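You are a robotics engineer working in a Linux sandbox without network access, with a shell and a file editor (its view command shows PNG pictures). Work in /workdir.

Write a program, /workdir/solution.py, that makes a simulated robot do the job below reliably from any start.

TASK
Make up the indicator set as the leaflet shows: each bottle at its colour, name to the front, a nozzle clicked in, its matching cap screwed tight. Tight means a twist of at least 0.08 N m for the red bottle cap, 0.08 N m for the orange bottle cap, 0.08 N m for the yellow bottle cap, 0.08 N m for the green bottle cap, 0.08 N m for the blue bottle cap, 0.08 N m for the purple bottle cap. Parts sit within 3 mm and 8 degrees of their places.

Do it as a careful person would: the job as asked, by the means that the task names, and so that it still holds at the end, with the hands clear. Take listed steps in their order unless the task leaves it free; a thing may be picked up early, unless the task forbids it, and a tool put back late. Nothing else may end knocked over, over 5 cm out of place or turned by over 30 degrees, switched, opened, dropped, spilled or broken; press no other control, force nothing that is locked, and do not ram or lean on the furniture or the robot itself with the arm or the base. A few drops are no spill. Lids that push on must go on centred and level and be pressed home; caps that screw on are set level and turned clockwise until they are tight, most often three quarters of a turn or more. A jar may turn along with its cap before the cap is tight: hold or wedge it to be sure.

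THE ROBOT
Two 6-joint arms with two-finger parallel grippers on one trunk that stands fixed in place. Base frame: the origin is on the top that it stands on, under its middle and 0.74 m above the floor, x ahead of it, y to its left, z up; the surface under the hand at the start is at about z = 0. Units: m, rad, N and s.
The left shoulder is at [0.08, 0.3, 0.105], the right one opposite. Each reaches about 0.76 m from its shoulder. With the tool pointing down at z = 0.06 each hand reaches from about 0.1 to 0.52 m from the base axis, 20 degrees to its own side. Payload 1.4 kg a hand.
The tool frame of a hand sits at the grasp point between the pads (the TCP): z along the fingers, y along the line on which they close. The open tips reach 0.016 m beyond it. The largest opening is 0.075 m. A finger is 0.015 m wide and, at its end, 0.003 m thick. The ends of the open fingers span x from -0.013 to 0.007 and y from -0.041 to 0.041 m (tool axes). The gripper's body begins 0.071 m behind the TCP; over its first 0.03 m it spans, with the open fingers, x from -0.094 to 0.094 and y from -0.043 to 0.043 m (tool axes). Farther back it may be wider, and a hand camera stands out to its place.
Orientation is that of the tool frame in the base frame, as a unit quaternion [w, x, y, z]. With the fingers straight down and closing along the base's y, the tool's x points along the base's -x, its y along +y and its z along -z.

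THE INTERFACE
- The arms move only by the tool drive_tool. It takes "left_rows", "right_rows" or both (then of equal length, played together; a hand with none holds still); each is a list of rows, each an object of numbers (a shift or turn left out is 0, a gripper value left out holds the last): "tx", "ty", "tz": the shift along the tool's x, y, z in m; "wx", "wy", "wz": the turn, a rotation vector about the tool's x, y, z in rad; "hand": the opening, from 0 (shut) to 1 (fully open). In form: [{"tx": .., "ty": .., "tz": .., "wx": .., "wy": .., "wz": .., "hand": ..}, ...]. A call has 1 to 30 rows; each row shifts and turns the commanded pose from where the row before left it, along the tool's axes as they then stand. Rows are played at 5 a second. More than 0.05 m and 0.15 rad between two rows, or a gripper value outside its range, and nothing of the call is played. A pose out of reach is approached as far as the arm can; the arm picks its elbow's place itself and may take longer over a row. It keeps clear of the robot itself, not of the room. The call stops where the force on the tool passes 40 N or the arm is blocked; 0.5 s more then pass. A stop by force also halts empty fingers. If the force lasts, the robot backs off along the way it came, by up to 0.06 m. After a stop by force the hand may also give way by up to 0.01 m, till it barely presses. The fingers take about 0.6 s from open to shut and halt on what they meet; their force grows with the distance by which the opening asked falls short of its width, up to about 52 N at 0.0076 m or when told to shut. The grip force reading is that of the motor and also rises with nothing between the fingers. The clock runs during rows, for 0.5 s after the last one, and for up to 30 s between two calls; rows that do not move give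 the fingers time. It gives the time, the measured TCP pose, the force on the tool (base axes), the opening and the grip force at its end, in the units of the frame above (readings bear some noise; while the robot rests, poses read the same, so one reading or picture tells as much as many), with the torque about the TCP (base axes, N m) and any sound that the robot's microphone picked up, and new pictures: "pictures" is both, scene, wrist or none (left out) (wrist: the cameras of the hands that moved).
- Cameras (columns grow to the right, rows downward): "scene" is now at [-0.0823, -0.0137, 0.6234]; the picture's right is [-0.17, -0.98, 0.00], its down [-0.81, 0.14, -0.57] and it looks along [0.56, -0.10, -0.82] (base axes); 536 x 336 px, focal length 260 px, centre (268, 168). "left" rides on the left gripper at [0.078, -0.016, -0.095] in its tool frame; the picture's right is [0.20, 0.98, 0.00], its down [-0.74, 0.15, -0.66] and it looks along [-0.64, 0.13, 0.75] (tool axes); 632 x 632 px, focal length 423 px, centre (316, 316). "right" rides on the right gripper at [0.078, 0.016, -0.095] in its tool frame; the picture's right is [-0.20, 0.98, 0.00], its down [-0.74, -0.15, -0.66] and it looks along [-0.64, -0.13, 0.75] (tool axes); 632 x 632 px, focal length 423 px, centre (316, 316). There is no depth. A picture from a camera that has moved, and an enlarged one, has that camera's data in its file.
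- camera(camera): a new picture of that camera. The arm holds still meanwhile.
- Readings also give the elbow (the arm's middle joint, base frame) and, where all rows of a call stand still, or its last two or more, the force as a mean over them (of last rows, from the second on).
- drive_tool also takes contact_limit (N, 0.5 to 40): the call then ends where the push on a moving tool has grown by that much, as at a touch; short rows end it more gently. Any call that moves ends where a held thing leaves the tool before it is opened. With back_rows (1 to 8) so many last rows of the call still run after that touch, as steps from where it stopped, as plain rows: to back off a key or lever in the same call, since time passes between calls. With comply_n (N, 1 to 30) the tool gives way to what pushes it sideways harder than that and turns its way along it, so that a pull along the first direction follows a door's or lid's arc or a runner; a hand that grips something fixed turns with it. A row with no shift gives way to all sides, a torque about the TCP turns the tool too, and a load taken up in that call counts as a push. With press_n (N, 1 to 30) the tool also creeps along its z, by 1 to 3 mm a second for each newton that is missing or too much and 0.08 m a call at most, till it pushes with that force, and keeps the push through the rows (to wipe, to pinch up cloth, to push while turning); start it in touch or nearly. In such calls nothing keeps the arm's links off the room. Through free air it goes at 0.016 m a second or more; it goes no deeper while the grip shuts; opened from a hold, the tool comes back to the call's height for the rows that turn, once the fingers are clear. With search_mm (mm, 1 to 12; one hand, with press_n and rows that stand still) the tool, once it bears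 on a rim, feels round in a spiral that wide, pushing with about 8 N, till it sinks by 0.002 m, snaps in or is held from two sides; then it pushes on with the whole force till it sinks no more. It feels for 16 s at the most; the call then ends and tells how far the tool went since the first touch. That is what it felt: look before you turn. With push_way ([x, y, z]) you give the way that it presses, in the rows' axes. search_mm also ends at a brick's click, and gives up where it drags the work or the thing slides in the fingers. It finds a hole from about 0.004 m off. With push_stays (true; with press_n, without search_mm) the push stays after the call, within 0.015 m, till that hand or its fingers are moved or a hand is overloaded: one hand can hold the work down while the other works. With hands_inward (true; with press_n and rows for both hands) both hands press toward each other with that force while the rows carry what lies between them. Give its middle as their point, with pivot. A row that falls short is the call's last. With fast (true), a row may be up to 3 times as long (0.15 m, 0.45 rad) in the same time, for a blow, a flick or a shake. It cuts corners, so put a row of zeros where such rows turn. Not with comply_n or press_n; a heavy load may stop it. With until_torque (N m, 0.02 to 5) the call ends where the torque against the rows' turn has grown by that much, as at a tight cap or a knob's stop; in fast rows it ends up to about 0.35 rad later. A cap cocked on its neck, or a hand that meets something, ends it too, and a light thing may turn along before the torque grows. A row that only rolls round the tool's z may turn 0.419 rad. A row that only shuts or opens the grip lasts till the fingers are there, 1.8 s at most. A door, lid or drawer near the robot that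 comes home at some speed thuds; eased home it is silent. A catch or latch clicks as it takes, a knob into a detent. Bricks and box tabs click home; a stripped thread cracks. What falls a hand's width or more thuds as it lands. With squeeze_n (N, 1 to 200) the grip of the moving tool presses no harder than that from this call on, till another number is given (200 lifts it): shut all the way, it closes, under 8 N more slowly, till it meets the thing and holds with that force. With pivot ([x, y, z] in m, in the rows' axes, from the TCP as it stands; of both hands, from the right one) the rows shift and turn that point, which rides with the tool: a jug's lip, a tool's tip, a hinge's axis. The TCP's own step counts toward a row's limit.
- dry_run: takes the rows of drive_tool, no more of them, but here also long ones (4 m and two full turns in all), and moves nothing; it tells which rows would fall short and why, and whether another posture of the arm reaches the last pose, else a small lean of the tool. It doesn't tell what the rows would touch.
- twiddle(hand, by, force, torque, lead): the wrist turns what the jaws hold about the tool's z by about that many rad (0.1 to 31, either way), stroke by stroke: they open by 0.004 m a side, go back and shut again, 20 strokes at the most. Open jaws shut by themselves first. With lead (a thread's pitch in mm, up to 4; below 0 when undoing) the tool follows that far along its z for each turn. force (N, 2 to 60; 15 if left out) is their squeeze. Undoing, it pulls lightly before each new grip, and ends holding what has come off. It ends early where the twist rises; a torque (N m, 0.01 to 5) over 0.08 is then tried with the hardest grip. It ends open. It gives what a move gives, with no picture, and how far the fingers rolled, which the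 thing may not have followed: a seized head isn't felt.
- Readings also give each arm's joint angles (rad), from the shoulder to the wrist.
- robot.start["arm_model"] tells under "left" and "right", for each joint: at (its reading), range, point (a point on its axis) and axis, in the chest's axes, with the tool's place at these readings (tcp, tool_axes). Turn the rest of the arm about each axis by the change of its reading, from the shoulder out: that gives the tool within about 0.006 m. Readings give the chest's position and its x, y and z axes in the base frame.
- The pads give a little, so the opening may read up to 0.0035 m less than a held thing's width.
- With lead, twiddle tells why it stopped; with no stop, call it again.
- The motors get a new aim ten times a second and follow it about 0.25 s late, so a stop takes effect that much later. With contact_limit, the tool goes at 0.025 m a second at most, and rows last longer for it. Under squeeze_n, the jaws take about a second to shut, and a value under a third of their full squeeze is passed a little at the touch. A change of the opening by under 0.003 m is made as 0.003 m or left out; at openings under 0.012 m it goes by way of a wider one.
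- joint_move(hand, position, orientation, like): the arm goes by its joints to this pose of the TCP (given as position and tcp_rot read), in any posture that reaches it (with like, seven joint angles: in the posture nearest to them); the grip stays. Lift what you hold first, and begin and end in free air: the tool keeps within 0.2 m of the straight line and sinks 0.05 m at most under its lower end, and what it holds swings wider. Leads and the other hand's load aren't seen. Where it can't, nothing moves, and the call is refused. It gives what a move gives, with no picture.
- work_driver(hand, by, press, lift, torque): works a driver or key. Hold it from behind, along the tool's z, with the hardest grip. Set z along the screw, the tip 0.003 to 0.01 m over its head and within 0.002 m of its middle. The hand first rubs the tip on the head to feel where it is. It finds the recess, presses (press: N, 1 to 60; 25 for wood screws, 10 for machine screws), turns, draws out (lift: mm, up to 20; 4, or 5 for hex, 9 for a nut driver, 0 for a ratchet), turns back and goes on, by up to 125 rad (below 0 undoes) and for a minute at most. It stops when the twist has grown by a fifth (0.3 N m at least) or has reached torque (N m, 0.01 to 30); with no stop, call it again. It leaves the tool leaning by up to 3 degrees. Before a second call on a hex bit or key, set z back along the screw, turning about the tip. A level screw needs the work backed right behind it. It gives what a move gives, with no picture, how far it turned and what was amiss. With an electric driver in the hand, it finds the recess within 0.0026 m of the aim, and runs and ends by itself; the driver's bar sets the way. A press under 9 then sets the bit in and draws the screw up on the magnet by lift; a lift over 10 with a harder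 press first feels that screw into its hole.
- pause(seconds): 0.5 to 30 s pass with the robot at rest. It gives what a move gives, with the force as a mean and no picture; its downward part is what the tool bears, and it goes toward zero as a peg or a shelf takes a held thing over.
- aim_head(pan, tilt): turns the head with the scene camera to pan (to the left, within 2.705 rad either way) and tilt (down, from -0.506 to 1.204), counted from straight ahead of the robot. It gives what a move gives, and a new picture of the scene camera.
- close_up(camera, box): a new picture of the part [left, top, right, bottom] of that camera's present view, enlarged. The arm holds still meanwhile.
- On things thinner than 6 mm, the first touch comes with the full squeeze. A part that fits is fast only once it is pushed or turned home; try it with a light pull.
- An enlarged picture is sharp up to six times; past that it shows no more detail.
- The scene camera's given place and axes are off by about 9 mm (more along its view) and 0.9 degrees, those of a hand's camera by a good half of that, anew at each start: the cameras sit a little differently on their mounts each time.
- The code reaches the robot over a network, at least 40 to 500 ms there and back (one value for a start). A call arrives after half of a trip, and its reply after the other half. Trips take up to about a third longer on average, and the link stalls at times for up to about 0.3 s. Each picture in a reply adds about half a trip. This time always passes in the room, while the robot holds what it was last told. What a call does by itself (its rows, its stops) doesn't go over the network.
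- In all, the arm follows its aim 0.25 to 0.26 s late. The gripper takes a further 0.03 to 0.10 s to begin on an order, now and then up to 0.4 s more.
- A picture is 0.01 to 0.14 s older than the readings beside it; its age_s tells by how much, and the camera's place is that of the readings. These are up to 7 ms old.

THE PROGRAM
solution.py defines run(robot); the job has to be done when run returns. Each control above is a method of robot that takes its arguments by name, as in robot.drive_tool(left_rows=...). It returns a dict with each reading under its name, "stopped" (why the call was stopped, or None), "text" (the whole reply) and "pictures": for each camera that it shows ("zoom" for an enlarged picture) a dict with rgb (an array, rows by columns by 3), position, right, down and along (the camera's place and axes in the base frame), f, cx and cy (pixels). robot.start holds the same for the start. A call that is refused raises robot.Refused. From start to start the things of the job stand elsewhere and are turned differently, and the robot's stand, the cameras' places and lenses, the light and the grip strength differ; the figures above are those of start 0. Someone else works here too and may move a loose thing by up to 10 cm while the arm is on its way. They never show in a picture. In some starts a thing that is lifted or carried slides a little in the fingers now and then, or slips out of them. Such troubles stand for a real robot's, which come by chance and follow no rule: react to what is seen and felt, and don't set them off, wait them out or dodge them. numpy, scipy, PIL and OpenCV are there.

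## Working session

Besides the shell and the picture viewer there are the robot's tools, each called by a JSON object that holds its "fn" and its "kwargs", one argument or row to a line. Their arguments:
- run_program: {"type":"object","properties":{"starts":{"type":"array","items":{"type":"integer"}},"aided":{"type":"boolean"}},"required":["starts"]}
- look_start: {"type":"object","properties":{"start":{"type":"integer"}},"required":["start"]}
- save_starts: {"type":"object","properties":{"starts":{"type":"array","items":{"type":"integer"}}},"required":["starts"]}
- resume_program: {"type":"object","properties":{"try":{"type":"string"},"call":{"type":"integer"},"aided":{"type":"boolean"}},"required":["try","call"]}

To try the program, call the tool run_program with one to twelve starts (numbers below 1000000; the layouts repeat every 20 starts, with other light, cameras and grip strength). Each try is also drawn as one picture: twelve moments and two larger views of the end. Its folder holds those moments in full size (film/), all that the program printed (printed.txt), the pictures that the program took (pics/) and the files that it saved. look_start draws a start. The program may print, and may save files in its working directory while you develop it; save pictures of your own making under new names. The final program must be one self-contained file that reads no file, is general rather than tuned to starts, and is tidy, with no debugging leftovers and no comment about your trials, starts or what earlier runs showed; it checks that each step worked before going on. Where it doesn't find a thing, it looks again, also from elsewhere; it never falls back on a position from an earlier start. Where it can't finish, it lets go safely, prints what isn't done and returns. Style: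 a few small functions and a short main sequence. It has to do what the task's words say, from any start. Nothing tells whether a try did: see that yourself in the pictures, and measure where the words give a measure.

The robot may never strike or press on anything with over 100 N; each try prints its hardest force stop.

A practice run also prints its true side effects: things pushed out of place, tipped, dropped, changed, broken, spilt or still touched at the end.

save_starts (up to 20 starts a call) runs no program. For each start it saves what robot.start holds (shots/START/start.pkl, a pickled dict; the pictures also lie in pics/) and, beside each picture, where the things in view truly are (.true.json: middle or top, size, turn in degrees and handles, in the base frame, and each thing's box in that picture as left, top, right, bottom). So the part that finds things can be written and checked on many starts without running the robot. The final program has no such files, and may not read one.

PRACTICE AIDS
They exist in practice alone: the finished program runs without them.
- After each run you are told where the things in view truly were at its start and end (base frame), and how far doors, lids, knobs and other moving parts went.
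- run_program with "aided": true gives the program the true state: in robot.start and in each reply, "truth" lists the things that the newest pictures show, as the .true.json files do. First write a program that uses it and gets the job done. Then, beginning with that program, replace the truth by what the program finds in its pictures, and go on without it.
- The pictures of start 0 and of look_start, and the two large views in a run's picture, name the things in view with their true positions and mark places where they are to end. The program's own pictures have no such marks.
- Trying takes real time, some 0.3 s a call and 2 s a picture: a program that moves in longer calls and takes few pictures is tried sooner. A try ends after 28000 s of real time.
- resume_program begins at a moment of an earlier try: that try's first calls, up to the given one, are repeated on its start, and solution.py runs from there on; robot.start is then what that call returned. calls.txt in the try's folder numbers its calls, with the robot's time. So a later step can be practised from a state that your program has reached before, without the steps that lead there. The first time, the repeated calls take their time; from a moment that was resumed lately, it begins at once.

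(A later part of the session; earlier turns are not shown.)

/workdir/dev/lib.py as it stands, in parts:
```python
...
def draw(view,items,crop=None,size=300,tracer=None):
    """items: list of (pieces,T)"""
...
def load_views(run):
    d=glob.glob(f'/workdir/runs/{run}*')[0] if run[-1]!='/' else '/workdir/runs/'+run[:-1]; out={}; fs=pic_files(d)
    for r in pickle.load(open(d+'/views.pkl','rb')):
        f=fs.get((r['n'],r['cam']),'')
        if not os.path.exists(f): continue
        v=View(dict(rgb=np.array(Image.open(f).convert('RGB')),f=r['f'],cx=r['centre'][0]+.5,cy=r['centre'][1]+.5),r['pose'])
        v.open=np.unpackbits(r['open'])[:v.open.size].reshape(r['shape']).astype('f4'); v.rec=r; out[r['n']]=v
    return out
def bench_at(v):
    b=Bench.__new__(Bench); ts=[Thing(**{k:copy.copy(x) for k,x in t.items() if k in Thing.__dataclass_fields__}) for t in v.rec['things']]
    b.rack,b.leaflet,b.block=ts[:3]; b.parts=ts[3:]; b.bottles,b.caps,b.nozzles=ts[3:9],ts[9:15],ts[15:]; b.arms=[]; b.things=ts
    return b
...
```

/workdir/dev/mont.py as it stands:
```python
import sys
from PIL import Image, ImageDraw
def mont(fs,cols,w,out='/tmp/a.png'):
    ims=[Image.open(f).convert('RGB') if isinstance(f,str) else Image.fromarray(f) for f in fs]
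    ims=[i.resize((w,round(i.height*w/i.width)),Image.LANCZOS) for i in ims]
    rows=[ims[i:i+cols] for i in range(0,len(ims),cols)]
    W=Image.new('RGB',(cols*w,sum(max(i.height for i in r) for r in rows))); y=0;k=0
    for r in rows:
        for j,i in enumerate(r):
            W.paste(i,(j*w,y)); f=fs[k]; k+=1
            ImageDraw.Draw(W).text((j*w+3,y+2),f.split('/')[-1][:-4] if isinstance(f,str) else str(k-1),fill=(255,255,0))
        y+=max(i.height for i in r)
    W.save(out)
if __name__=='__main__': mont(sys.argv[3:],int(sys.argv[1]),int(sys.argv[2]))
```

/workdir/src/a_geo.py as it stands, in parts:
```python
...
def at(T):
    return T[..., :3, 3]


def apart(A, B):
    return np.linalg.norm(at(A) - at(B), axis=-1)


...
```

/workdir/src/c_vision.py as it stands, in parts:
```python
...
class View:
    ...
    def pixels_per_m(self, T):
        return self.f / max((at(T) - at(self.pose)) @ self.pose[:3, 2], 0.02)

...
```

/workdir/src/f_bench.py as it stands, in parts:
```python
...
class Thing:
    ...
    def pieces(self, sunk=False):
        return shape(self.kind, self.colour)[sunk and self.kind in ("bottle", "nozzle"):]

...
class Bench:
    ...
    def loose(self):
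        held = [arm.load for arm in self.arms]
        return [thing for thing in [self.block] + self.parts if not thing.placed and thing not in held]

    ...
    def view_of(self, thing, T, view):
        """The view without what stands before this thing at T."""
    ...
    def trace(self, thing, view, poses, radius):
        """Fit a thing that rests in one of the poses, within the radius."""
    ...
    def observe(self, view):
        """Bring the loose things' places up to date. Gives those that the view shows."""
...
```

```bash
cd /workdir && cat > /tmp/t.py <<'E'
exec(open('/workdir/dev/lib.py').read())
vs=load_views('007'); ims=[]
for n,name in ((154,'block'),(122,'purple cap'),(69,'nozzle')):
    v=vs[n]; b=bench_at(v); before={t:t.pose for t in b.loose()}
    b.observe(v); b2=bench_at(v)
    for t,t2 in zip(b.things,b2.things):
        if str(t)==name and t2.pose is not None and (t.pose is None or apart(t.pose,t2.pose)>0.02):
            f=b2.trace(t2,v,[t2.pose],0.012); print(n,t,f.score,f.shown,v.pixels_per_m(t2.pose),t2.sharpness,at(t2.pose))
            ims.append(draw(b2.view_of(t2,t2.pose,v),[(t2.pieces(),T) for T in (t2.pose,t.pose) if T is not None]))
mont(ims,3,560)
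E
python3 /tmp/t.py
```

```text
154 block 1.0 0.575 1433.3720764354243 1635.3639847249292 [ 0.4072 -0.0239  0.    ]
122 purple cap 0.1111111111111111 1.0 977.2934916382256 1265.6548566694419 [ 0.3421 -0.277   0.0125]
69 nozzle 0.2 1.0 1135.924303316712 1637.4013733383483 [0.2319 0.1475 0.0075]
```

View /tmp/a.png

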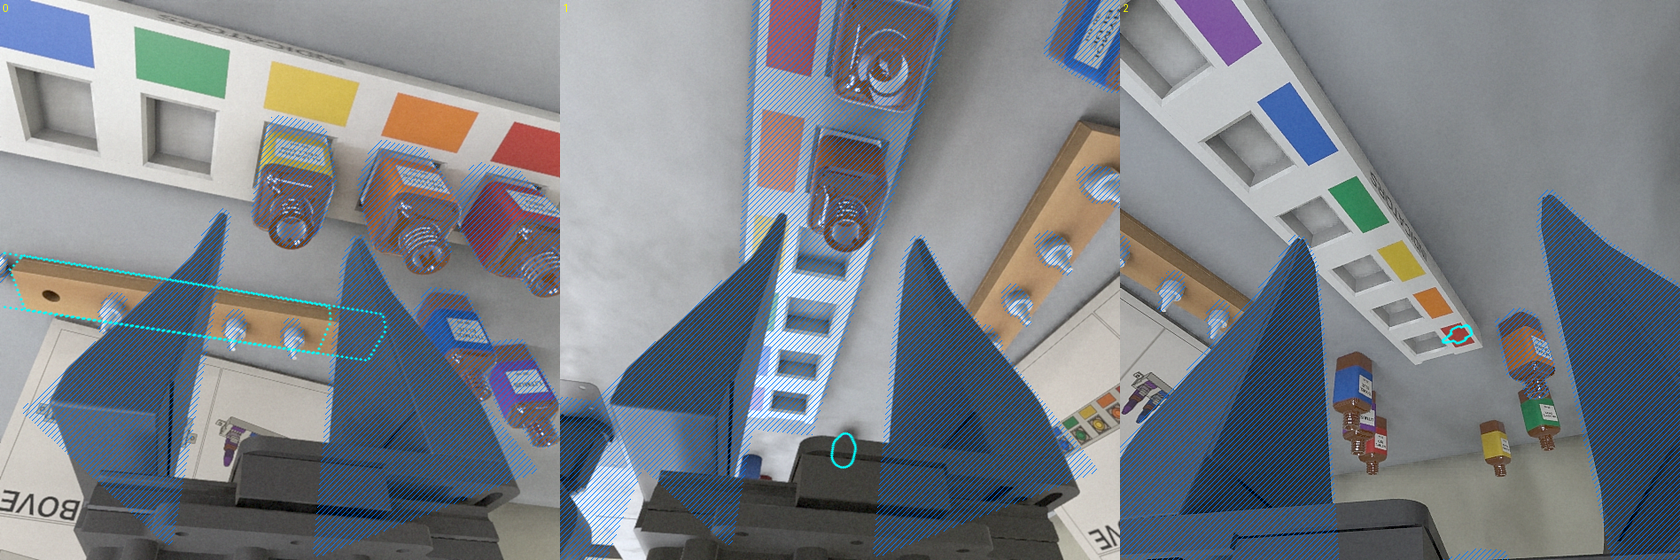

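```bash
cd /workdir && ls src dev runs | head -100 && wc -l src/*.py solution.py
```

```text
dev:
ba0.py
build.sh
cal0.py
cal1.py
cal2.py
col0.py
det.py
det2.py
dims0.py
dims1.py
dims2.py
exp1.py
exp10.py
exp2.py
exp3.py
exp4.py
exp5.py
exp6.py
exp7.py
exp8.py
exp9.py
exp_common.py
fake.py
fing0.py
fing1.py
hooks.py
kin.py
lay_0.pkl
lay_1.pkl
lay_10.pkl
lay_11.pkl
lay_12.pkl
lay_13.pkl
lay_14.pkl
lay_15.pkl
lay_16.pkl
lay_17.pkl
lay_18.pkl
lay_19.pkl
lay_2.pkl
lay_3.pkl
lay_4.pkl
lay_5.pkl
lay_6.pkl
lay_7.pkl
lay_8.pkl
lay_9.pkl
layouts.pkl
lib.py
mont.py
mot.py
offs.py
rackfit0.py
racks.pkl
replay.py
scene0.py
scene1.py
scene2.py
top.py
vis0.py

runs:
002_start5
003_start5
004_start5
005_start5
006_start5
007_start5
008_start5
009_start5
010_start5
011_start5
012_start5
013_start5
014_start5
015_start0
015_start1
015_start2
015_start3
016_start10
016_start11
016_start4
016_start5
016_start6
016_start7
016_start8
016_start9
017_start12
017_start13
017_start14
017_start15
017_start16
017_start17
017_start18
017_start19

src:
a_geo.py
b_shapes.py
   127 src/a_geo.py
    75 src/b_shapes.py
   257 src/c_vision.py
    60 src/d_room.py
   238 src/e_arm.py
   254 src/f_bench.py
   138 src/g_look.py
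   239 src/h_carry.py
   171 src/i_steps.py
    13 src/z_main.py
  1662 solution.py
  3234 total
```

```bash
cd /workdir && cat src/a_geo.py src/b_shapes.py src/c_vision.py
```

```text
"""Make up the indicator set: bottles into the rack, nozzles into the bottles, caps screwed on.

Poses are 4x4 matrices in the base frame. A part's frame has its origin under its middle and z along
its axis; a bottle's name faces its -x. The parts' outlines are fitted to the camera pictures, the arms
are calibrated on the rack, and every grip and every fitting is checked before the next step.
"""
import copy
import itertools
from contextlib import suppress
from dataclasses import dataclass, field

import cv2
import numpy as np
from scipy.optimize import least_squares
from scipy.spatial.transform import Rotation

# ---------------------------------------------------------------- geometry

X, Y, Z = np.eye(3)
MM, DEG = 0.001, np.pi / 180


def shift(x=0.0, y=0.0, z=0.0):
    """Translation(s); the arguments may be arrays."""
    x, y, z = np.broadcast_arrays(x, y, z)
    T = np.tile(np.eye(4), x.shape + (1, 1))
    T[..., :3, 3] = np.stack([x, y, z], -1)
    return T


def turn(axis, angle):
    """Rotation(s) about the coordinate axis 0, 1 or 2."""
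    T = np.tile(np.eye(4), np.shape(angle) + (1, 1))
    i, j = (axis + 1) % 3, (axis + 2) % 3
    T[..., i, i] = T[..., j, j] = np.cos(angle)
    T[..., j, i], T[..., i, j] = np.sin(angle), -np.sin(angle)
    return T


def twist(d):
    """The pose of a shift d[:3] with a rotation vector d[3:]."""
    T = shift(*d[:3])
    T[:3, :3] = cv2.Rodrigues(np.array(d[3:6], float))[0]
    return T


def untwist(T):
    return np.concatenate([T[..., :3, 3], Rotation.from_matrix(T[..., :3, :3]).as_rotvec()], -1)


def apply(T, points):
    return points @ np.swapaxes(T[..., :3, :3], -1, -2) + T[..., None, :3, 3]


def unit(v):
    return v / (np.linalg.norm(v, axis=-1, keepdims=True) + 1e-12)


def ramp(value, low, high):
    return np.clip((value - low) / (high - low), 0, 1)


def at(T):
    return T[..., :3, 3]


def apart(A, B):
    return np.linalg.norm(at(A) - at(B), axis=-1)


def lean(T):
    return np.arccos(np.clip(T[..., 2, 2], -1, 1))


def heading(v):
    return np.arctan2(v[..., 1], v[..., 0])


inv = np.linalg.inv
DOWN = turn(1, np.pi)

# ---------------------------------------------------------------- arm kinematics

SIDE = {"left": 1, "right": -1}
UPPER_ARM, FOREARM, FOREARM_BEND, WRIST = 0.264, 0.2522, 0.2404, 0.074
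SHOULDER, HAND = shift(0.02, 0, 0.105), shift(0.044, 0, 0.1663)
JOINT_LOW = np.array([-1.9, -1.2, 0.3, -1.535, -1.3, -2.059])
JOINT_HIGH = np.array([1.9, 1.9, 3.0, 1.535, 1.3, 2.059])


def arm_base(side):
    return shift(0.06, 0.3 * SIDE[side])


def arm_frames(side, q):
    """Frames of shoulder, elbow, wrist, hand and TCP for joint angles q (..., 6)."""
    shoulder = arm_base(side) @ turn(2, q[..., 0]) @ SHOULDER @ turn(1, q[..., 1])
    elbow = shoulder @ shift(z=UPPER_ARM) @ turn(1, q[..., 2] - FOREARM_BEND)
    wrist = elbow @ shift(z=FOREARM) @ turn(1, q[..., 3] + FOREARM_BEND)
    hand = wrist @ shift(z=WRIST) @ turn(0, q[..., 4]) @ turn(2, q[..., 5])
    return shoulder, elbow, wrist, hand, hand @ HAND


def forward(side, q):
    return arm_frames(side, q)[-1]


def inverse(side, T):
    """Joint angles for TCP poses; NaN out of reach."""
    hand = inv(arm_base(side)) @ T @ inv(HAND)
    yaw = heading(at(hand))
    hand = inv(SHOULDER) @ turn(2, -yaw) @ hand
    pitch = np.arctan2(hand[..., 0, 2], hand[..., 2, 2]) % (2 * np.pi)
    swing = -np.arcsin(np.clip(hand[..., 1, 2], -1, 1))
    roll = heading((turn(0, -swing) @ turn(1, -pitch) @ hand)[..., :3, 0])
    r, z = hand[..., 0, 3] - WRIST * np.sin(pitch), hand[..., 2, 3] - WRIST * np.cos(pitch)
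    cosine = (r * r + z * z - UPPER_ARM ** 2 - FOREARM ** 2) / (2 * UPPER_ARM * FOREARM)
    bend = np.arccos(np.where(abs(cosine) < 1, cosine, np.nan))
    upper = np.arctan2(r, z) - np.arctan2(FOREARM * np.sin(bend), UPPER_ARM + FOREARM * cosine)
    elbow = bend + FOREARM_BEND
    return np.stack([yaw, upper, elbow, pitch - upper - elbow, swing, roll], -1)


def joint_room(q):
    """The angle left to the nearest joint limit."""
    return np.nan_to_num(np.minimum(q - JOINT_LOW, JOINT_HIGH - q).min(-1), nan=-1)


# ---------------------------------------------------------------- the things' shapes

COLOURS = ["red", "orange", "yellow", "green", "blue", "purple"]
HUES = {"red": (1, 9), "orange": (21, 8), "yellow": (46, 10), "green": (142, 28), "blue": (221, 16),
        "purple": (277, 22), "amber": (20, 12), "wood": (30, 8)}  # hue and its spread, degrees
RACK_TOP, SOCKET_FLOOR, SOCKET_PITCH = 0.022, 0.005, 0.058
BLOCK_TOP, HOLE_PITCH = 0.016, 0.045
BOTTLE_TOP, STEM = 0.076, 0.008
WIDTH = {"bottle": 0.032, "nozzle": 0.015, "cap": 0.025}
HEIGHT = {"bottle": BOTTLE_TOP, "nozzle": 0.031, "cap": 0.040}
SEAT = {"bottle": 0, "nozzle": BOTTLE_TOP - STEM, "cap": 0.064}  # a part's height in the set, over the socket's floor
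LEAFLET_LEAN = turn(1, 26 * DEG)


@dataclass
class Piece:
    """A convex piece of a thing, told from its surroundings by one feature of the picture."""
    corners: np.ndarray
    feature: str
    normal: np.ndarray = None  # a flat piece shows only from this side
    weight: float = 1.0
    rim: str = None  # the feature to go by where the piece's edge is that of the whole thing


def rings(*profile):
    a = np.linspace(0, 2 * np.pi, 40, endpoint=False)
    return np.vstack([np.c_[r * np.cos(a), r * np.sin(a), 0 * a + z] for r, z in profile]) * MM


def squares(*profile):
    """Squares with rounded corners, from (half width, corner radius, height) in mm."""
    a = np.repeat(np.arange(4), 5) * np.pi / 2
    b = a + np.tile(np.linspace(0, np.pi / 2, 5), 4)
    corner = np.sqrt(2) * np.c_[np.cos(a + np.pi / 4), np.sin(a + np.pi / 4)]
    return np.vstack([np.c_[corner * (h - r) + r * np.c_[np.cos(b), np.sin(b)], 0 * a + z]
                      for h, r, z in profile]) * MM


def box(xs, ys, zs):
    return np.array(list(itertools.product(xs, ys, zs))) * MM


def shape(kind, colour=None):
    if kind == "bottle":
        rim = colour + "|amber"
        return [Piece(squares((15.5, 5, 0), (15.5, 5, 17.3)), "amber", None, 0.4, rim),
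                Piece(squares((16, 5, 17.3), (16, 5, 52)), colour + " sleeve", None, 1, rim),
                Piece(squares((15.8, 5, 52), (15.6, 5, 54.7), (8, 8, 63)), "amber", None, 0.4, rim),
                Piece(rings((8.8, 63), (8.8, 76)), "amber", None, 0.9, rim)]
    if kind == "cap":
        return [Piece(rings((12.6, 0), (12.6, 21.7), (7.1, 40)), colour)]
    if kind == "nozzle":
        return [Piece(rings(*profile), colour or "light")
                for profile in ([(5.4, 0), (5.6, 8)], [(7.5, 8), (7.5, 16)], [(4.3, 16), (1.6, 30.5)])]
    if kind == "block":
        return [Piece(box([-20, 20], [-135, 135], [0, 16]), "wood")]
    if kind == "leaflet":
        return [Piece(box([0], [-210, 210], [0, 297]), "paper", -X)]
    top = [RACK_TOP / MM]
    tags = [Piece(box([-44, -24], (2.5 - i) * SOCKET_PITCH / MM + np.array([-20, 20]), top), c, Z)
            for i, c in enumerate(COLOURS)]
    return tags + [Piece(box([-48, 26], [-178, 178], top), "light", Z, 0.5)]


FINGER_EDGE = np.array([[-39.8, 0, -30], [-17.2, 0, 2.8], [-5.4, 0, 16], [5.2, 0, 16], [6.2, 2.4, 15.9],
                        [7.4, 6.6, -12.8], [8.5, 16.7, -40]]) * MM


def finger_pieces(opening):
    """Both fingers in the tool frame, each as its tip and its root."""
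    tip = np.vstack([FINGER_EDGE[1:6], np.array([[-27.9, 0, -12.8], [7.4, 0, -12.8]]) * MM])
    root = np.vstack([tip[-3:], np.array([[-63.9, 0, -65], [9.5, 26, -65], [9.5, 0, -65]]) * MM])
    return [Piece((part + Y * opening / 2) * [1, s, 1], "dark") for s in (1, -1) for part in (tip, root)]


# ---------------------------------------------------------------- fitting outlines to pictures

def picture_pose(picture):
    T = shift(*picture["position"])
    T[:3, :3] = Rotation.from_matrix(np.array([picture[k] for k in ("right", "down", "along")]).T).as_matrix()
    return T


class View:
    """A picture with the pose of its camera, and a mask of what is open to view in it."""

    def __init__(self, picture, pose):
        self.rgb = np.asarray(picture["rgb"], np.float32)
        self.pose, self.f = pose, picture["f"]
        self.centre = np.array([picture["cx"], picture["cy"]]) - 0.5
        self.open = np.ones(self.rgb.shape[:2], np.float32)
        self.features = {}

    def project(self, points):
        p = (points - at(self.pose)) @ self.pose[:3, :3]
        return p[..., :2] / np.maximum(p[..., 2:], 1e-3) * self.f + self.centre

    def on_level(self, uv, z):
        """Where the rays through the pixels uv meet the height z."""
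        ray = np.append((uv - self.centre) / self.f, np.ones(np.shape(uv)[:-1] + (1,)), -1) @ self.pose[:3, :3].T
        return at(self.pose) + ray * (z - self.pose[2, 3]) / np.minimum(ray[..., 2:], -1e-3)

    def pixels_per_m(self, T):
        return self.f / max((at(T) - at(self.pose)) @ self.pose[:3, 2], 0.02)

    def without(self, bodies, margin=2):
        """This view with convex bodies, each given by its corners, masked out."""
        view = copy.copy(self)
        view.open = self.open.copy()
        for corners in bodies:
            ahead = corners[(corners - at(self.pose)) @ self.pose[:3, 2] > 0.02]
            if len(ahead):
                hull = cv2.convexHull(self.project(ahead).astype(np.int32))
                cv2.fillConvexPoly(view.open, hull, 0)
                cv2.polylines(view.open, [hull], True, 0, 2 * margin)
        return view

    def feature(self, name):
        """An image that is higher by about 1 on a piece with this feature than beside it."""
        if name not in self.features:
            self.features[name] = self.make_feature(name).astype(np.float32)
        return self.features[name]

    def make_feature(self, name):
        if "|" in name:
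            return np.maximum(*map(self.feature, name.split("|")))
        smooth = cv2.GaussianBlur(self.rgb, (0, 0), 0.8)
        if name == "hsv":
            return cv2.cvtColor(smooth, cv2.COLOR_RGB2HSV)
        if name in ("dark", "shaded"):
            return -np.log(smooth.min(2) + 8) / (0.4 if name == "dark" else 0.2)
        hue, saturation, value = np.moveaxis(self.feature("hsv"), -1, 0)
        if name == "light":
            return np.log(np.maximum(smooth.min(2), 40)) / 0.2
        if name == "paper":
            return cv2.morphologyEx(self.feature("light"), cv2.MORPH_CLOSE, np.ones((9, 9)))
        middle, spread = HUES[name.split()[0]]
        match = np.exp(-(((hue - middle + 180) % 360 - 180) / spread) ** 4) * ramp(value * saturation, 8, 18)
        if name == "orange sleeve":  # of the glass's hue, but more vivid
            return match * np.minimum(value * saturation / 40, 3)
        return match * (ramp(saturation, 0.15, 0.35) if name == "amber" else ramp(saturation, 0.25, 0.45))


def sample(image, uv):
    """Bilinear samples of an image at pixels uv (..., 2); zero outside it."""
    flat = np.clip(uv, -99, 9999).reshape(-1, 2).astype(np.float32)
    maps = np.pad(flat, ((0, -len(flat) % 256 + 256), (0, 0))).reshape(-1, 256, 2)
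    values = cv2.remap(image, maps, None, cv2.INTER_LINEAR)
    return values.reshape((-1,) + image.shape[2:])[:len(flat)].reshape(uv.shape[:-1] + image.shape[2:])


@dataclass
class Outline:
    points: np.ndarray  # in the thing's frame
    normals: np.ndarray  # outward, in the picture
    features: np.ndarray
    weights: np.ndarray


def outline(pieces, T, view, count=40):
    """Points along the visible outlines of a thing's pieces at the pose T."""
    eye = at(inv(T) @ view.pose)
    hulls = []
    for piece in pieces:
        if piece.normal is None or unit(eye - piece.corners.mean(0)) @ piece.normal > 0.1:
            uv = view.project(apply(T, piece.corners))
            order = cv2.convexHull(uv.astype(np.float32), returnPoints=False)[:, 0]
            order = np.append(order, order[0])
            step = np.diff(uv[order], axis=0)
            hulls.append((piece, order, uv[order], step, unit(step[:, ::-1] * [1, -1])))
    parts = [(np.zeros((0, 3)), np.zeros((0, 2)), np.zeros(0, object), np.zeros(0))]
    for piece, order, uv, step, normals in hulls:
        length = np.append(0, np.cumsum(np.linalg.norm(step, axis=1)))
        n = int(count * np.clip(np.ptp(piece.corners, axis=0).max() / 0.035, 0.6, 4))
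        place = np.interp((np.arange(n) + 0.5) / n * length[-1], length, np.arange(len(length)))
        i = np.minimum(place.astype(int), len(step) - 1)
        points = piece.corners[order[i]] + np.diff(piece.corners[order], axis=0)[i] * (place - i)[:, None]
        normal, keep = normals[i], np.ones(n, bool)
        features, weights = np.full(n, piece.rim or piece.feature, object), np.full(n, piece.weight)
        beyond = view.project(apply(T, points)) + normal * [[[1]], [[4]]]
        for other, _, other_uv, _, other_normals in hulls:
            if other is piece or other.normal is not None:
                continue
            inside, well_inside = ((beyond[:, :, None] - other_uv[:-1]) * other_normals).sum(3).max(2) < 0
            mine, its = piece.corners[:, 2].mean(), other.corners[:, 2].mean()
            if other.feature == piece.feature or (its - mine) * (eye[2] - (its + mine) / 2) > 0:
                keep &= ~inside
                continue
            keep &= well_inside | ~inside
            plainer = max(piece, other, key=lambda p: p.weight)
            features[inside], weights[inside] = plainer.feature, plainer.weight
            normal[inside] = normals[i][inside] * (1 if plainer is piece else -1)
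        parts.append((points[keep], normal[keep], features[keep], weights[keep]))
    return Outline(*map(np.concatenate, zip(*parts)))


def contrasts(view, line, uv, band):
    """How much more of each outline point's feature lies inside the pixels uv (points, n, 2) than outside,
    and whether both sides are open to view. A shaded thing may be lighter or darker than what is behind it."""
    sides = uv + band * np.array([-1, 1])[:, None, None, None] * line.normals[:, None]
    contrast = np.zeros(uv.shape[:-1], np.float32)
    for name in set(line.features):
        inner, outer = sample(view.feature(name), sides[:, line.features == name])
        contrast[line.features == name] = abs(inner - outer) if name == "shaded" else inner - outer
    return np.clip(contrast, -0.3, 1), (sample(view.open, sides) > 0.99).all(0)


def support(view, line, T, shifts, band):
    """How well the picture shows the outline at T moved by each of the shifts: up to 1."""
    contrast, shown = contrasts(view, line, view.project(apply(T, line.points)[:, None] + shifts), band)
    weight = line.weights[:, None] * shown
    return (contrast * weight).sum(0) / np.maximum(weight.sum(0), 0.6 * line.weights.sum() + 1e-6)


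def find_edges(view, line, T, reach):
    """The edge within reach pixels of each outline point: its pixel, and whether it is found or hidden."""
    uv = view.project(apply(T, line.points))
    steps = np.arange(-reach - 2, reach + 2.1, 0.5)
    track = uv[:, None] + line.normals[:, None] * steps[:, None]
    along = line.normals[:, None, ::-1] * [1, -1]
    colours = sum(sample(view.rgb, track + k * along) for k in (-1, 0, 1)) / 3
    slope = np.linalg.norm(np.gradient(cv2.GaussianBlur(colours, (5, 1), 0), axis=1), axis=2)
    contrast, shown = contrasts(view, line, track, 2)
    contrast = contrast.clip(0) * shown * (abs(steps) <= reach)
    peak = (slope >= np.roll(slope, 1, 1)) & (slope >= np.roll(slope, -1, 1))
    best = (np.sqrt(slope) * peak * contrast / (1 + (steps / reach) ** 2)).argmax(1).clip(1, len(steps) - 2)
    rows = np.arange(len(uv))
    a, b, c = (slope[rows, best + k] for k in (-1, 0, 1))
    offset = steps[best] + 0.5 * np.clip((c - a) / (2 * (2 * b - a - c) + 1e-6), -1, 1)
    hidden = ~shown[:, len(steps) // 2]
    return uv + line.normals * offset[:, None], (contrast[rows, best] > 0.25) & ~hidden, hidden


@dataclass
class Fit:
    pose: np.ndarray
    score: float  # the share of the visible outline that lies on an edge
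    shown: float  # the share of the outline that is visible
    information: np.ndarray = None


def fit(pieces, T, views, freedom, reach=4 * MM, tracer=outline):
    """Refine the pose T on the views' edges. The columns of freedom are its likely twists."""
    x = np.zeros(freedom.shape[1])
    for narrowing in (1, 0.7, 0.45, 0.3, 0.15, 0.1):
        pose, found = T @ twist(freedom @ x), []
        for view in views:
            line = tracer(pieces, pose, view)
            pixels = float(np.clip(np.ceil(reach * narrowing * view.pixels_per_m(pose)), 2, 40))
            if len(line.points):
                found.append((view, line, *find_edges(view, line, pose, pixels), pixels))
        if not found:
            return Fit(T, 0, 0)
        weights = np.concatenate([line.weights * ok for _, line, _, ok, _, _ in found])
        scale = np.concatenate([np.full(len(ok), max(pixels / 4, 0.6)) for _, _, _, ok, _, pixels in found])

        def misses(x):
            moved = T @ twist(freedom @ x)
            return np.concatenate([((view.project(apply(moved, line.points)) - edges) * line.normals).sum(1)
                                   for view, line, edges, *_ in found])

        for _ in range(3):
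            miss = misses(x)
            J = np.array([misses(x + 1e-3 * e) - miss for e in np.eye(len(x))]).T / 1e-3
            w = weights / (1 + (miss / scale) ** 2) ** 2 / (3 * scale) ** 2
            information = J.T @ (J * w[:, None])
            x = x - np.linalg.solve(information + np.eye(len(x)), J.T @ (miss * w) + x)
    everything = np.concatenate([line.weights for _, line, *_ in found])
    visible = everything[~np.concatenate([hidden for *_, hidden, _ in found])].sum()
    score = weights[abs(misses(x)) < max(1.5, 0.6 * MM * views[0].pixels_per_m(pose))].sum() / max(visible, 1)
    return Fit(T @ twist(freedom @ x), score, visible / everything.sum(), information)


def spread(shifts, turns):
    """A freedom with these deviations along (mm) and about (degrees) a thing's own axes."""
    return np.diag(np.r_[np.broadcast_to(shifts, 3) * MM, np.broadcast_to(turns, 3) * DEG])


def spread_in(frame, T, shifts, turns):
    """A freedom for the pose T with deviations along and about the axes of another frame, about its origin."""
    F = inv(T) @ frame
    R = F[:3, :3]
    return np.block([[R, np.cross(at(F), R.T).T], [np.zeros((3, 3)), R]]) @ spread(shifts, turns)


def search(pieces, poses, view, radius, step):
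    """The best supported of the poses, each slid over the table within the radius, and its support."""
    grid = np.arange(-radius, radius + 1e-6, step)
    shifts = np.array([(x, y, 0) for x in grid for y in grid])
    best = (-1, poses[0])
    for T in poses:
        line = outline(pieces, T, view, 20)
        if len(line.points):
            scores = support(view, line, T, shifts, max(1.5, 0.8 * step * view.pixels_per_m(T)))
            if scores.max() > best[0]:
                best = (scores.max(), shift(*shifts[scores.argmax()]) @ T)
    return best[::-1]


def finger_outline(opening, T, view):
    """The long edges that the fingers show to their own hand's camera."""
    points, normals = [], []
    for s, (i, n) in itertools.product((1, -1), [(0, 24), (1, 8), (3, 3), (4, 14), (5, 14)]):
        ends = (FINGER_EDGE[i:i + 2] + Y * opening / 2) * [1, s, 1]
        points.append(np.linspace(*ends, n + 4)[2:-2])
        a, b = view.project(apply(T, ends))
        normals.append(np.tile(unit(b - a)[::-1] * [s, -s], (n, 1)))
    points = np.vstack(points)
    return Outline(points, np.vstack(normals), np.full(len(points), "dark"), np.ones(len(points)))


def nominal_mount(side):
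    """The pose of a hand's camera in its tool frame, as built."""
    s = SIDE[side]
    right, along = unit(np.array([0.2027 * s, 0.9792, 0])), unit(np.array([-0.643, 0.1331 * s, 0.7542]))
    T = shift(0.078, -0.016 * s, -0.0955)
    T[:3, :3] = np.array([right, np.cross(along, right), along]).T
    return T


def fit_mount(side, pictures, opening):
    """Where a hand's camera really sits, from the fingers in its pictures."""
    views = [View(picture, nominal_mount(side)) for picture in pictures]
    line, middle = finger_outline(opening, np.eye(4), views[0]), np.zeros(3)
    for step in (3 * MM, 1.5 * MM, 0.7 * MM):
        shifts = middle + np.array(list(itertools.product(range(-7, 8), repeat=3))) * step
        middle = shifts[sum(support(v, line, np.eye(4), shifts, step * 3000) for v in views).argmax()]
    T = shift(*middle)
    found = fit(opening, T, views, spread_in(nominal_mount(side), T, 5, 0.4), 3 * MM, finger_outline)
    return Fit(inv(found.pose) @ nominal_mount(side), found.score, found.shown)
```

```bash
cd /workdir && cat src/d_room.py src/e_arm.py
```

```text
# ---------------------------------------------------------------- the room that things and arms take

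# Upright prisms as x range, y range, z range and corner radius in mm. The tops that the fingers work on
# lie a little low. The rack is screwed to the middle of its bench, so it also carries the bench's bounds.
PRISMS = {"bottle": [(-16, 16, -16, 16, 0, 58, 5), (-9, 9, -9, 9, 0, 70, 9)],
          "nozzle": [(-8, 8, -8, 8, 0, 16, 8), (-4, 4, -4, 4, 0, 31, 4)],
          "cap": [(-13, 13, -13, 13, 0, 27, 13), (-11, 11, -11, 11, 0, 40, 11)],
          "block": [(-20, 20, -135, 135, 0, 11, 0)],
          "leaflet": [(-12, 150, -220, 220, -100, 305, 0)],
          "rack": [(-48, 26, -190, 190, 0, 21, 0), (-999, 999, 585, 999, 0, 999, 0),
                   (-999, 999, -999, -640, 0, 999, 0), (450, 999, -999, 999, 0, 999, 0)],
          "pole": [(-55, 55, -55, 55, 0, 700, 55)],
          "arm foot": [(-50, 50, -50, 50, 0, 140, 50)],
          "parked arm": [(-60, 340, -80, 80, 125, 500, 50)]}
PART_BALLS = {"bottle": [(0, 0, 17, 19), (0, 0, 42, 20), (0, 0, 67, 11)],
              "nozzle": [(0, 0, 5, 5), (0, 0, 12, 8), (0, 0, 26, 4)],
              "cap": [(0, 0, 12, 13), (0, 0, 30, 10)]}
FINGER_BALLS = np.array([(x, r, z, r) for z, r, low, n in [(14.7, 1.3, -5, 2), (5, 2, -13, 3), (-6, 3, -20, 3),
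                                                           (-18, 4.5, -27, 4), (-32, 7.5, -34, 4), (-52, 12, -43, 3)]
                         for x in np.linspace(low, 6 - z / 20 - r, n)]) * MM
BODY_BALLS = np.array([(x, y, -86, 19) for x in (-80, -50, -20, 5) for y in (-33, 0, 33)]
                      + [(40, 0, -118, 25), (-44, 0, -130, 42), (-44, 0, -170, 42)]) * MM


def balls_at(T, balls):
    """Balls (n, 4) as centre and radius, moved to the poses T."""
    centres = apply(T, balls[:, :3])
    return np.concatenate([centres, np.broadcast_to(balls[:, 3:], centres.shape[:-1] + (1,))], -1)


def hand_balls(side, opening):
    fingers = FINGER_BALLS + [0, opening / 2, 0, 0]
    camera = [0.083, -0.016 * SIDE[side], -0.103, 0.033]
    return np.vstack([fingers, fingers * [1, -1, 1, 1], BODY_BALLS, camera])


def link_balls(shoulder, elbow, wrist):
    upper = [(0, 0, 0.185, 0.045), (0, 0, UPPER_ARM, 0.06)]
    fore = [(0, 0, z, 0.042) for z in (0.08, 0.14, 0.2)]
    return np.concatenate([balls_at(shoulder, np.array(upper)), balls_at(elbow, np.array(fore)),
                           balls_at(wrist, np.array([(0, 0, 0, 0.045), (0, 0, 0.04, 0.042)]))], -2)


def clearance(balls, obstacles, enough=0.05, table=True):
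    """The least gap between each set of balls (..., n, 4) and the obstacles, given as kind and pose."""
    flat = balls.reshape(-1, 4)
    gaps = np.minimum(flat[:, 2] - flat[:, 3] + (3 * MM if table else enough), enough)
    low, high = (np.ascontiguousarray((flat[:, :3] + s * (flat[:, 3:] + enough)).T) for s in (-1, 1))
    for kind, pose in obstacles:
        for prism in PRISMS[kind]:
            ends = apply(pose, box(prism[0:2], prism[2:4], prism[4:6]))
            near = np.flatnonzero(((low < ends.max(0)[:, None]) & (high > ends.min(0)[:, None])).all(0))
            bounds, corner = np.reshape(prism[:6], (3, 2)) * MM, prism[6] * MM
            out = abs(apply(inv(pose), flat[near, :3]) - bounds.mean(1)) - np.ptp(bounds, axis=1) / 2
            aside = np.linalg.norm(np.maximum(out[:, :2] + corner, 0), axis=1) - corner
            gap = np.hypot(np.maximum(aside, 0), np.maximum(out[:, 2], 0)) - flat[near, 3]
            gaps[near] = np.minimum(gaps[near], gap)
    return gaps.reshape(balls.shape[:-1]).min(-1)


# ---------------------------------------------------------------- the arms

class Failure(Exception):
    """A step has not worked out."""


class NoWay(Failure):
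    """A move is not possible; nothing has moved."""


RANDOM = np.random.default_rng(0)
OPEN = 0.075
PARKED = np.array([0, -0.1, 1.6, 1.45, 0, 0])
CRUISE = BOTTLE_TOP + 0.012
YAW_PLAY = 0.14 * DEG
# What the readings miss: each joint's zero, the foot's place, the joints' give per m of lever, the wrist's play.
USUAL_ERRORS = np.r_[np.zeros(9), [0.03] * 4, [0.15 * DEG] * 2]
ERROR_SPREAD = np.r_[[2.5 * DEG] * 6, 0.015, 0.015, 0.005, [0.02] * 4, [0.1 * DEG] * 2]


def sag(side, q, errors):
    """How far the arm's weight turns each joint beyond its reading."""
    *links, hand, _ = arm_frames(side, q)
    middle = at(hand @ shift(0.001, 0, 0.06))
    axes = [F[..., :3, 1] for F in links] + [(hand @ turn(2, -q[..., 5]))[..., :3, 0]]
    levers = np.stack([(np.cross(Z, middle - at(F)) * a).sum(-1) for F, a in zip(links + [hand], axes)], -1)
    angles = np.zeros(q.shape)
    angles[..., 1:5] = errors[9:13] * levers
    angles[..., 3:5] += errors[13:] * np.tanh(levers[..., 2:] / 0.003)
    return angles


def true_frames(side, q, errors):
    q = q + errors[:6]
    return [shift(*errors[6:9]) @ F for F in arm_frames(side, q + sag(side, q, errors))]


def grown(balls):
    """The corners of cubes round the balls (n, 4)."""
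    return balls[:, None, :3] + balls[:, None, 3:] * box([-1, 1], [-1, 1], [-1, 1]) / MM


class Arm:
    """One arm: where its tool truly is, what it holds, and its moves."""

    def __init__(self, bench, side):
        self.bench, self.side = bench, side
        self.errors, self.sightings, self.correction = USUAL_ERRORS, [], np.eye(4)
        self.mount = nominal_mount(side)
        self.q, self.play = np.zeros(6), 0.0
        self.load, self.hold = None, None  # the part in the fingers, and its pose in the tool frame
        self.shut = False

    def take_readings(self, reply):
        self.reading = shift(*reply[self.side + "_position"])
        self.reading[:3, :3] = Rotation.from_quat(np.roll(reply[self.side + "_tcp_rot"], -1)).as_matrix()
        before, self.q = self.q, inverse(self.side, self.reading)
        self.play = np.clip(self.play + self.q[0] - before[0], -YAW_PLAY, YAW_PLAY)
        self.opening = reply[self.side + "_gripper_width"]
        if self.load:
            self.load.pose = self.tool @ self.hold

    @property
    def joints(self):
        return self.q - self.play * np.eye(6)[0]

    @property
    def tool(self):
        return self.correction @ true_frames(self.side, self.joints, self.errors)[-1]

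    @property
    def doubt(self):
        """How far the tool may be from where it is taken to be."""
        return max(0.045 * 0.6 ** len(self.sightings), 0.003)

    def joints_for(self, T):
        q = inverse(self.side, shift(*-self.errors[6:9]) @ T)
        return q - self.errors[:6] - sag(self.side, q, self.errors)

    def calibrate(self, tool, covariance):
        """Refit the arm's errors, now that the tool is seen to be at this pose."""
        noise = covariance + spread(0.4, 0.2) ** 2
        self.sightings.append((self.joints, tool, np.linalg.cholesky(inv(noise)).T))
        qs, tools, weights = map(np.array, zip(*self.sightings))

        def misses(x):
            model = true_frames(self.side, qs, USUAL_ERRORS + ERROR_SPREAD * x)[-1]
            return np.r_[(weights @ untwist(inv(tools) @ model)[..., None]).ravel(), x]

        x = least_squares(misses, (self.errors - USUAL_ERRORS) / ERROR_SPREAD, loss="soft_l1", f_scale=2).x
        self.errors, self.correction = USUAL_ERRORS + ERROR_SPREAD * x, np.eye(4)
        self.correction = tool @ inv(self.tool)
        if self.load:
            self.load.pose = tool @ self.hold

    def balls(self, q, opening, laden=False):
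        *links, _, tool = true_frames(self.side, q, self.errors)
        balls = [balls_at(tool, hand_balls(self.side, opening)), link_balls(*links)]
        if laden and self.load:
            balls.append(balls_at(tool @ self.hold, np.array(PART_BALLS[self.load.kind]) * MM))
        return np.concatenate(balls, -2)

    def bodies(self):
        """What this arm hides from the other cameras."""
        hand = box([-98, 105], [-55, 55], [-150, -60]), box([-60, 12], [-55, 55], [-60, 18])
        links = grown(self.balls(self.q, OPEN)[-7:])
        foot = apply(arm_base(self.side), box([-50, 50], [-50, 50], [0, 140]))
        return [apply(self.tool, part) for part in hand] + [np.vstack([foot, links[0]]), *links]

    def drive(self, poses, opening=None, **options):
        """Play the rows that take the tool, as it is read, through the poses."""
        poses = np.concatenate([[self.reading], poses])
        steps = untwist(inv(poses[:-1]) @ poses[1:]).round(6).tolist()
        rows = [dict(zip(("tx", "ty", "tz", "wx", "wy", "wz"), step)) for step in steps]
        if opening is not None:
            rows[0]["hand"], self.shut = min(opening / OPEN, 1), opening == 0
        reply = self.bench.call("drive_tool", **{self.side + "_rows": rows}, **options)
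        if self.load and self.opening < 2 * MM:
            part, self.load = self.load, None
            part.lose()
            raise Failure(f"the {part} has slipped out of the fingers")
        return reply

    def rest(self, rows=1, **options):
        return self.drive([self.reading] * rows, **options)

    def swing(self, goal, opening=None):
        """Move the joints evenly to the goal."""
        rows = np.inf
        while rows > 30:
            path = forward(self.side, np.linspace(self.q, goal, 21))
            steps = np.linalg.norm(untwist(inv(path[:-1]) @ path[1:]).reshape(-1, 2, 3), axis=2)
            rows = int(20 * (steps / [0.04, 0.14]).max()) + 1
            reply = self.drive(forward(self.side, np.linspace(self.q, goal, rows + 1)[1:31]), opening)
            if reply["stopped"]:
                raise Failure(f"the {self.side} arm was stopped on its way: {reply['stopped']}")

    def reading_for(self, T):
        q = self.q + self.joints_for(T) - self.joints_for(self.tool)
        if joint_room(q) < -0.02:
            raise NoWay(f"the {self.side} arm cannot reach that far")
        return forward(self.side, q)

    def slide(self, T, speed=0.1, **options):
        """Move the tool straight to the true pose T."""
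        d = untwist(inv(self.reading) @ self.reading_for(T))
        rows = min(int(max(np.linalg.norm(d[:3]) / (0.2 * speed), np.linalg.norm(d[3:]) / 0.1)) + 1, 30)
        return self.drive([self.reading @ twist(d * (k + 1) / rows) for k in range(rows)], **options)

    def settle(self, T, tolerance):
        """Bring the tool to T against the joints' friction."""
        for _ in range(6):
            miss = untwist(inv(self.tool) @ T)
            off = (at(T) - at(self.tool)) * [1, 1, 0.6]
            if np.linalg.norm(off) < tolerance and np.linalg.norm(miss[3:]) < 1.2 * DEG:
                return
            self.slide(self.tool @ twist(0.85 * miss))

    def pressing(self, force):
        """The options of a call that pushes straight down with this force."""
        way = unit(at(inv(self.reading) @ self.reading_for(shift(z=-0.005) @ self.tool)))
        return dict(press_n=force, push_way=way.round(4).tolist())

    def is_clear(self, route, opening, obstacles, margin):
        """Whether a route of postures keeps its distance, and stays above bottle height away from its ends."""
        path = np.vstack([np.linspace(a, b, int(abs(b - a).max() / 0.04) + 2) for a, b in zip(route, route[1:])])
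        balls = self.balls(path, opening, laden=True)
        lowest, place = (balls[..., 2] - balls[..., 3]).min(1), balls[:, 0, :2]
        floor = np.min([lowest[i] - 0.008 + 0.7 * np.linalg.norm(place - place[i], axis=1) for i in (0, -1)], 0)
        if (lowest < np.minimum(floor, CRUISE)).any():
            return False
        gaps = clearance(balls, obstacles)
        return gaps.min() > min(margin, gaps[0] - MM, gaps[-1] - MM)

    def routes(self, goal, count=500):
        """Routes to the goal by way of higher postures, the shortest first."""
        ends = np.array([self.q, goal])
        high = np.where([1, 0, 0, 0, 0, 1], ends, PARKED + [0, 0, -0.25, 0, 0, 0])
        high = high + (high[::-1] - high) * RANDOM.uniform(0, 1, (count, 2, 6)) ** 3
        vias = ends + (high - ends) * RANDOM.uniform(0, 1, (count, 2, 1)) ** 1.5
        vias = np.clip(vias + RANDOM.normal(0, 0.05, vias.shape), JOINT_LOW + 0.05, JOINT_HIGH - 0.05)
        routes = [ends] + [np.insert(ends, 1, via if k % 3 == 2 else via[k % 3], 0) for k, via in enumerate(vias)]
        return sorted(routes, key=lambda r: np.linalg.norm(np.diff(r, axis=0), axis=1).sum() + 0.3 * len(r))

    def travel(self, goal, opening=None):
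        """Go to the posture goal through free air, once the other arm is parked."""
        for other in self.bench.arms:
            if other is not self and goal is not PARKED:
                other.park()
        obstacles, width = self.bench.obstacles(self), max(self.opening, opening or 0)
        for route in self.routes(goal):
            if self.is_clear(route, width, obstacles, 0.01 + self.doubt):
                self.correction = np.eye(4)
                for posture in route[1:]:
                    self.swing(posture, opening)
                return
        raise NoWay(f"there is no clear way for the {self.side} arm")

    def park(self):
        if abs(self.q - PARKED).max() > 0.1:
            self.travel(PARKED)

    def effort(self, tools, opening, obstacles, margin):
        """How awkward each of the tool poses is; infinite out of reach or within the margin of anything."""
        cost = np.full(tools.shape[:-2], np.inf)
        slant = np.pi - lean(tools)
        possible = (slant < 80 * DEG) & (abs(tools[..., 2, 1]) < 0.12)
        q = self.joints_for(tools[possible])
        room, gaps = joint_room(q), np.zeros(len(q))
        reserve = min(margin, 0.008)
        reached = (room > 0.02 + 6 * reserve) & (q[:, 2] > JOINT_LOW[2] + 35 * reserve)
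        gaps[reached] = clearance(self.balls(q[reached], opening), obstacles, margin + 0.012)
        terms = slant[possible] + 3 * np.maximum(0.2 - room, 0) + 0.1 * abs(q[:, 5]) + 0.4 * q[:, 1] \
            + 3 * np.maximum(0.9 - q[:, 2], 0) + 60 * (margin + 0.012 - gaps)
        cost[possible] = np.where(gaps > margin, terms, np.inf)
        return cost

    def look(self):
        """A view from this hand's camera; where it shows the rack, the arm is calibrated on it."""
        picture = self.rest(pictures="wrist")["pictures"][self.side]
        hidden = [apply(self.tool, piece.corners) for piece in finger_pieces(self.opening)]
        hidden.append(apply(self.tool, box([-100, 16], [-55, 55], [-100, -63])))
        hidden += [body for arm in self.bench.arms if arm is not self for body in arm.bodies()]
        view = View(picture, self.tool @ self.mount).without(hidden, 4)
        self.bench.sight_rack(self, view)
        view.pose = self.tool @ self.mount
        return view

    def viewpoints(self, point, distances=(0.22, 0.26, 0.3)):
        """Tool poses from which the camera sees the point past the fingers, with their costs."""
        bearing, slant, distance = np.reshape(np.meshgrid(np.arange(24) * 15 * DEG, np.arange(-1, 4) * 10 * DEG,
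                                                          distances), (3, -1))
        aimed = at(self.mount) + distance[:, None] * [-np.sin(28 * DEG), 0, np.cos(28 * DEG)]
        tools = shift(*point) @ turn(2, bearing) @ turn(1, -slant) @ DOWN @ shift(*-aimed.T)
        cost = self.effort(tools, OPEN, self.bench.obstacles(self), 0.012 + self.doubt)
        return tools, np.where(at(tools)[:, 2] > CRUISE + 0.025 + self.doubt, cost, np.inf)
```

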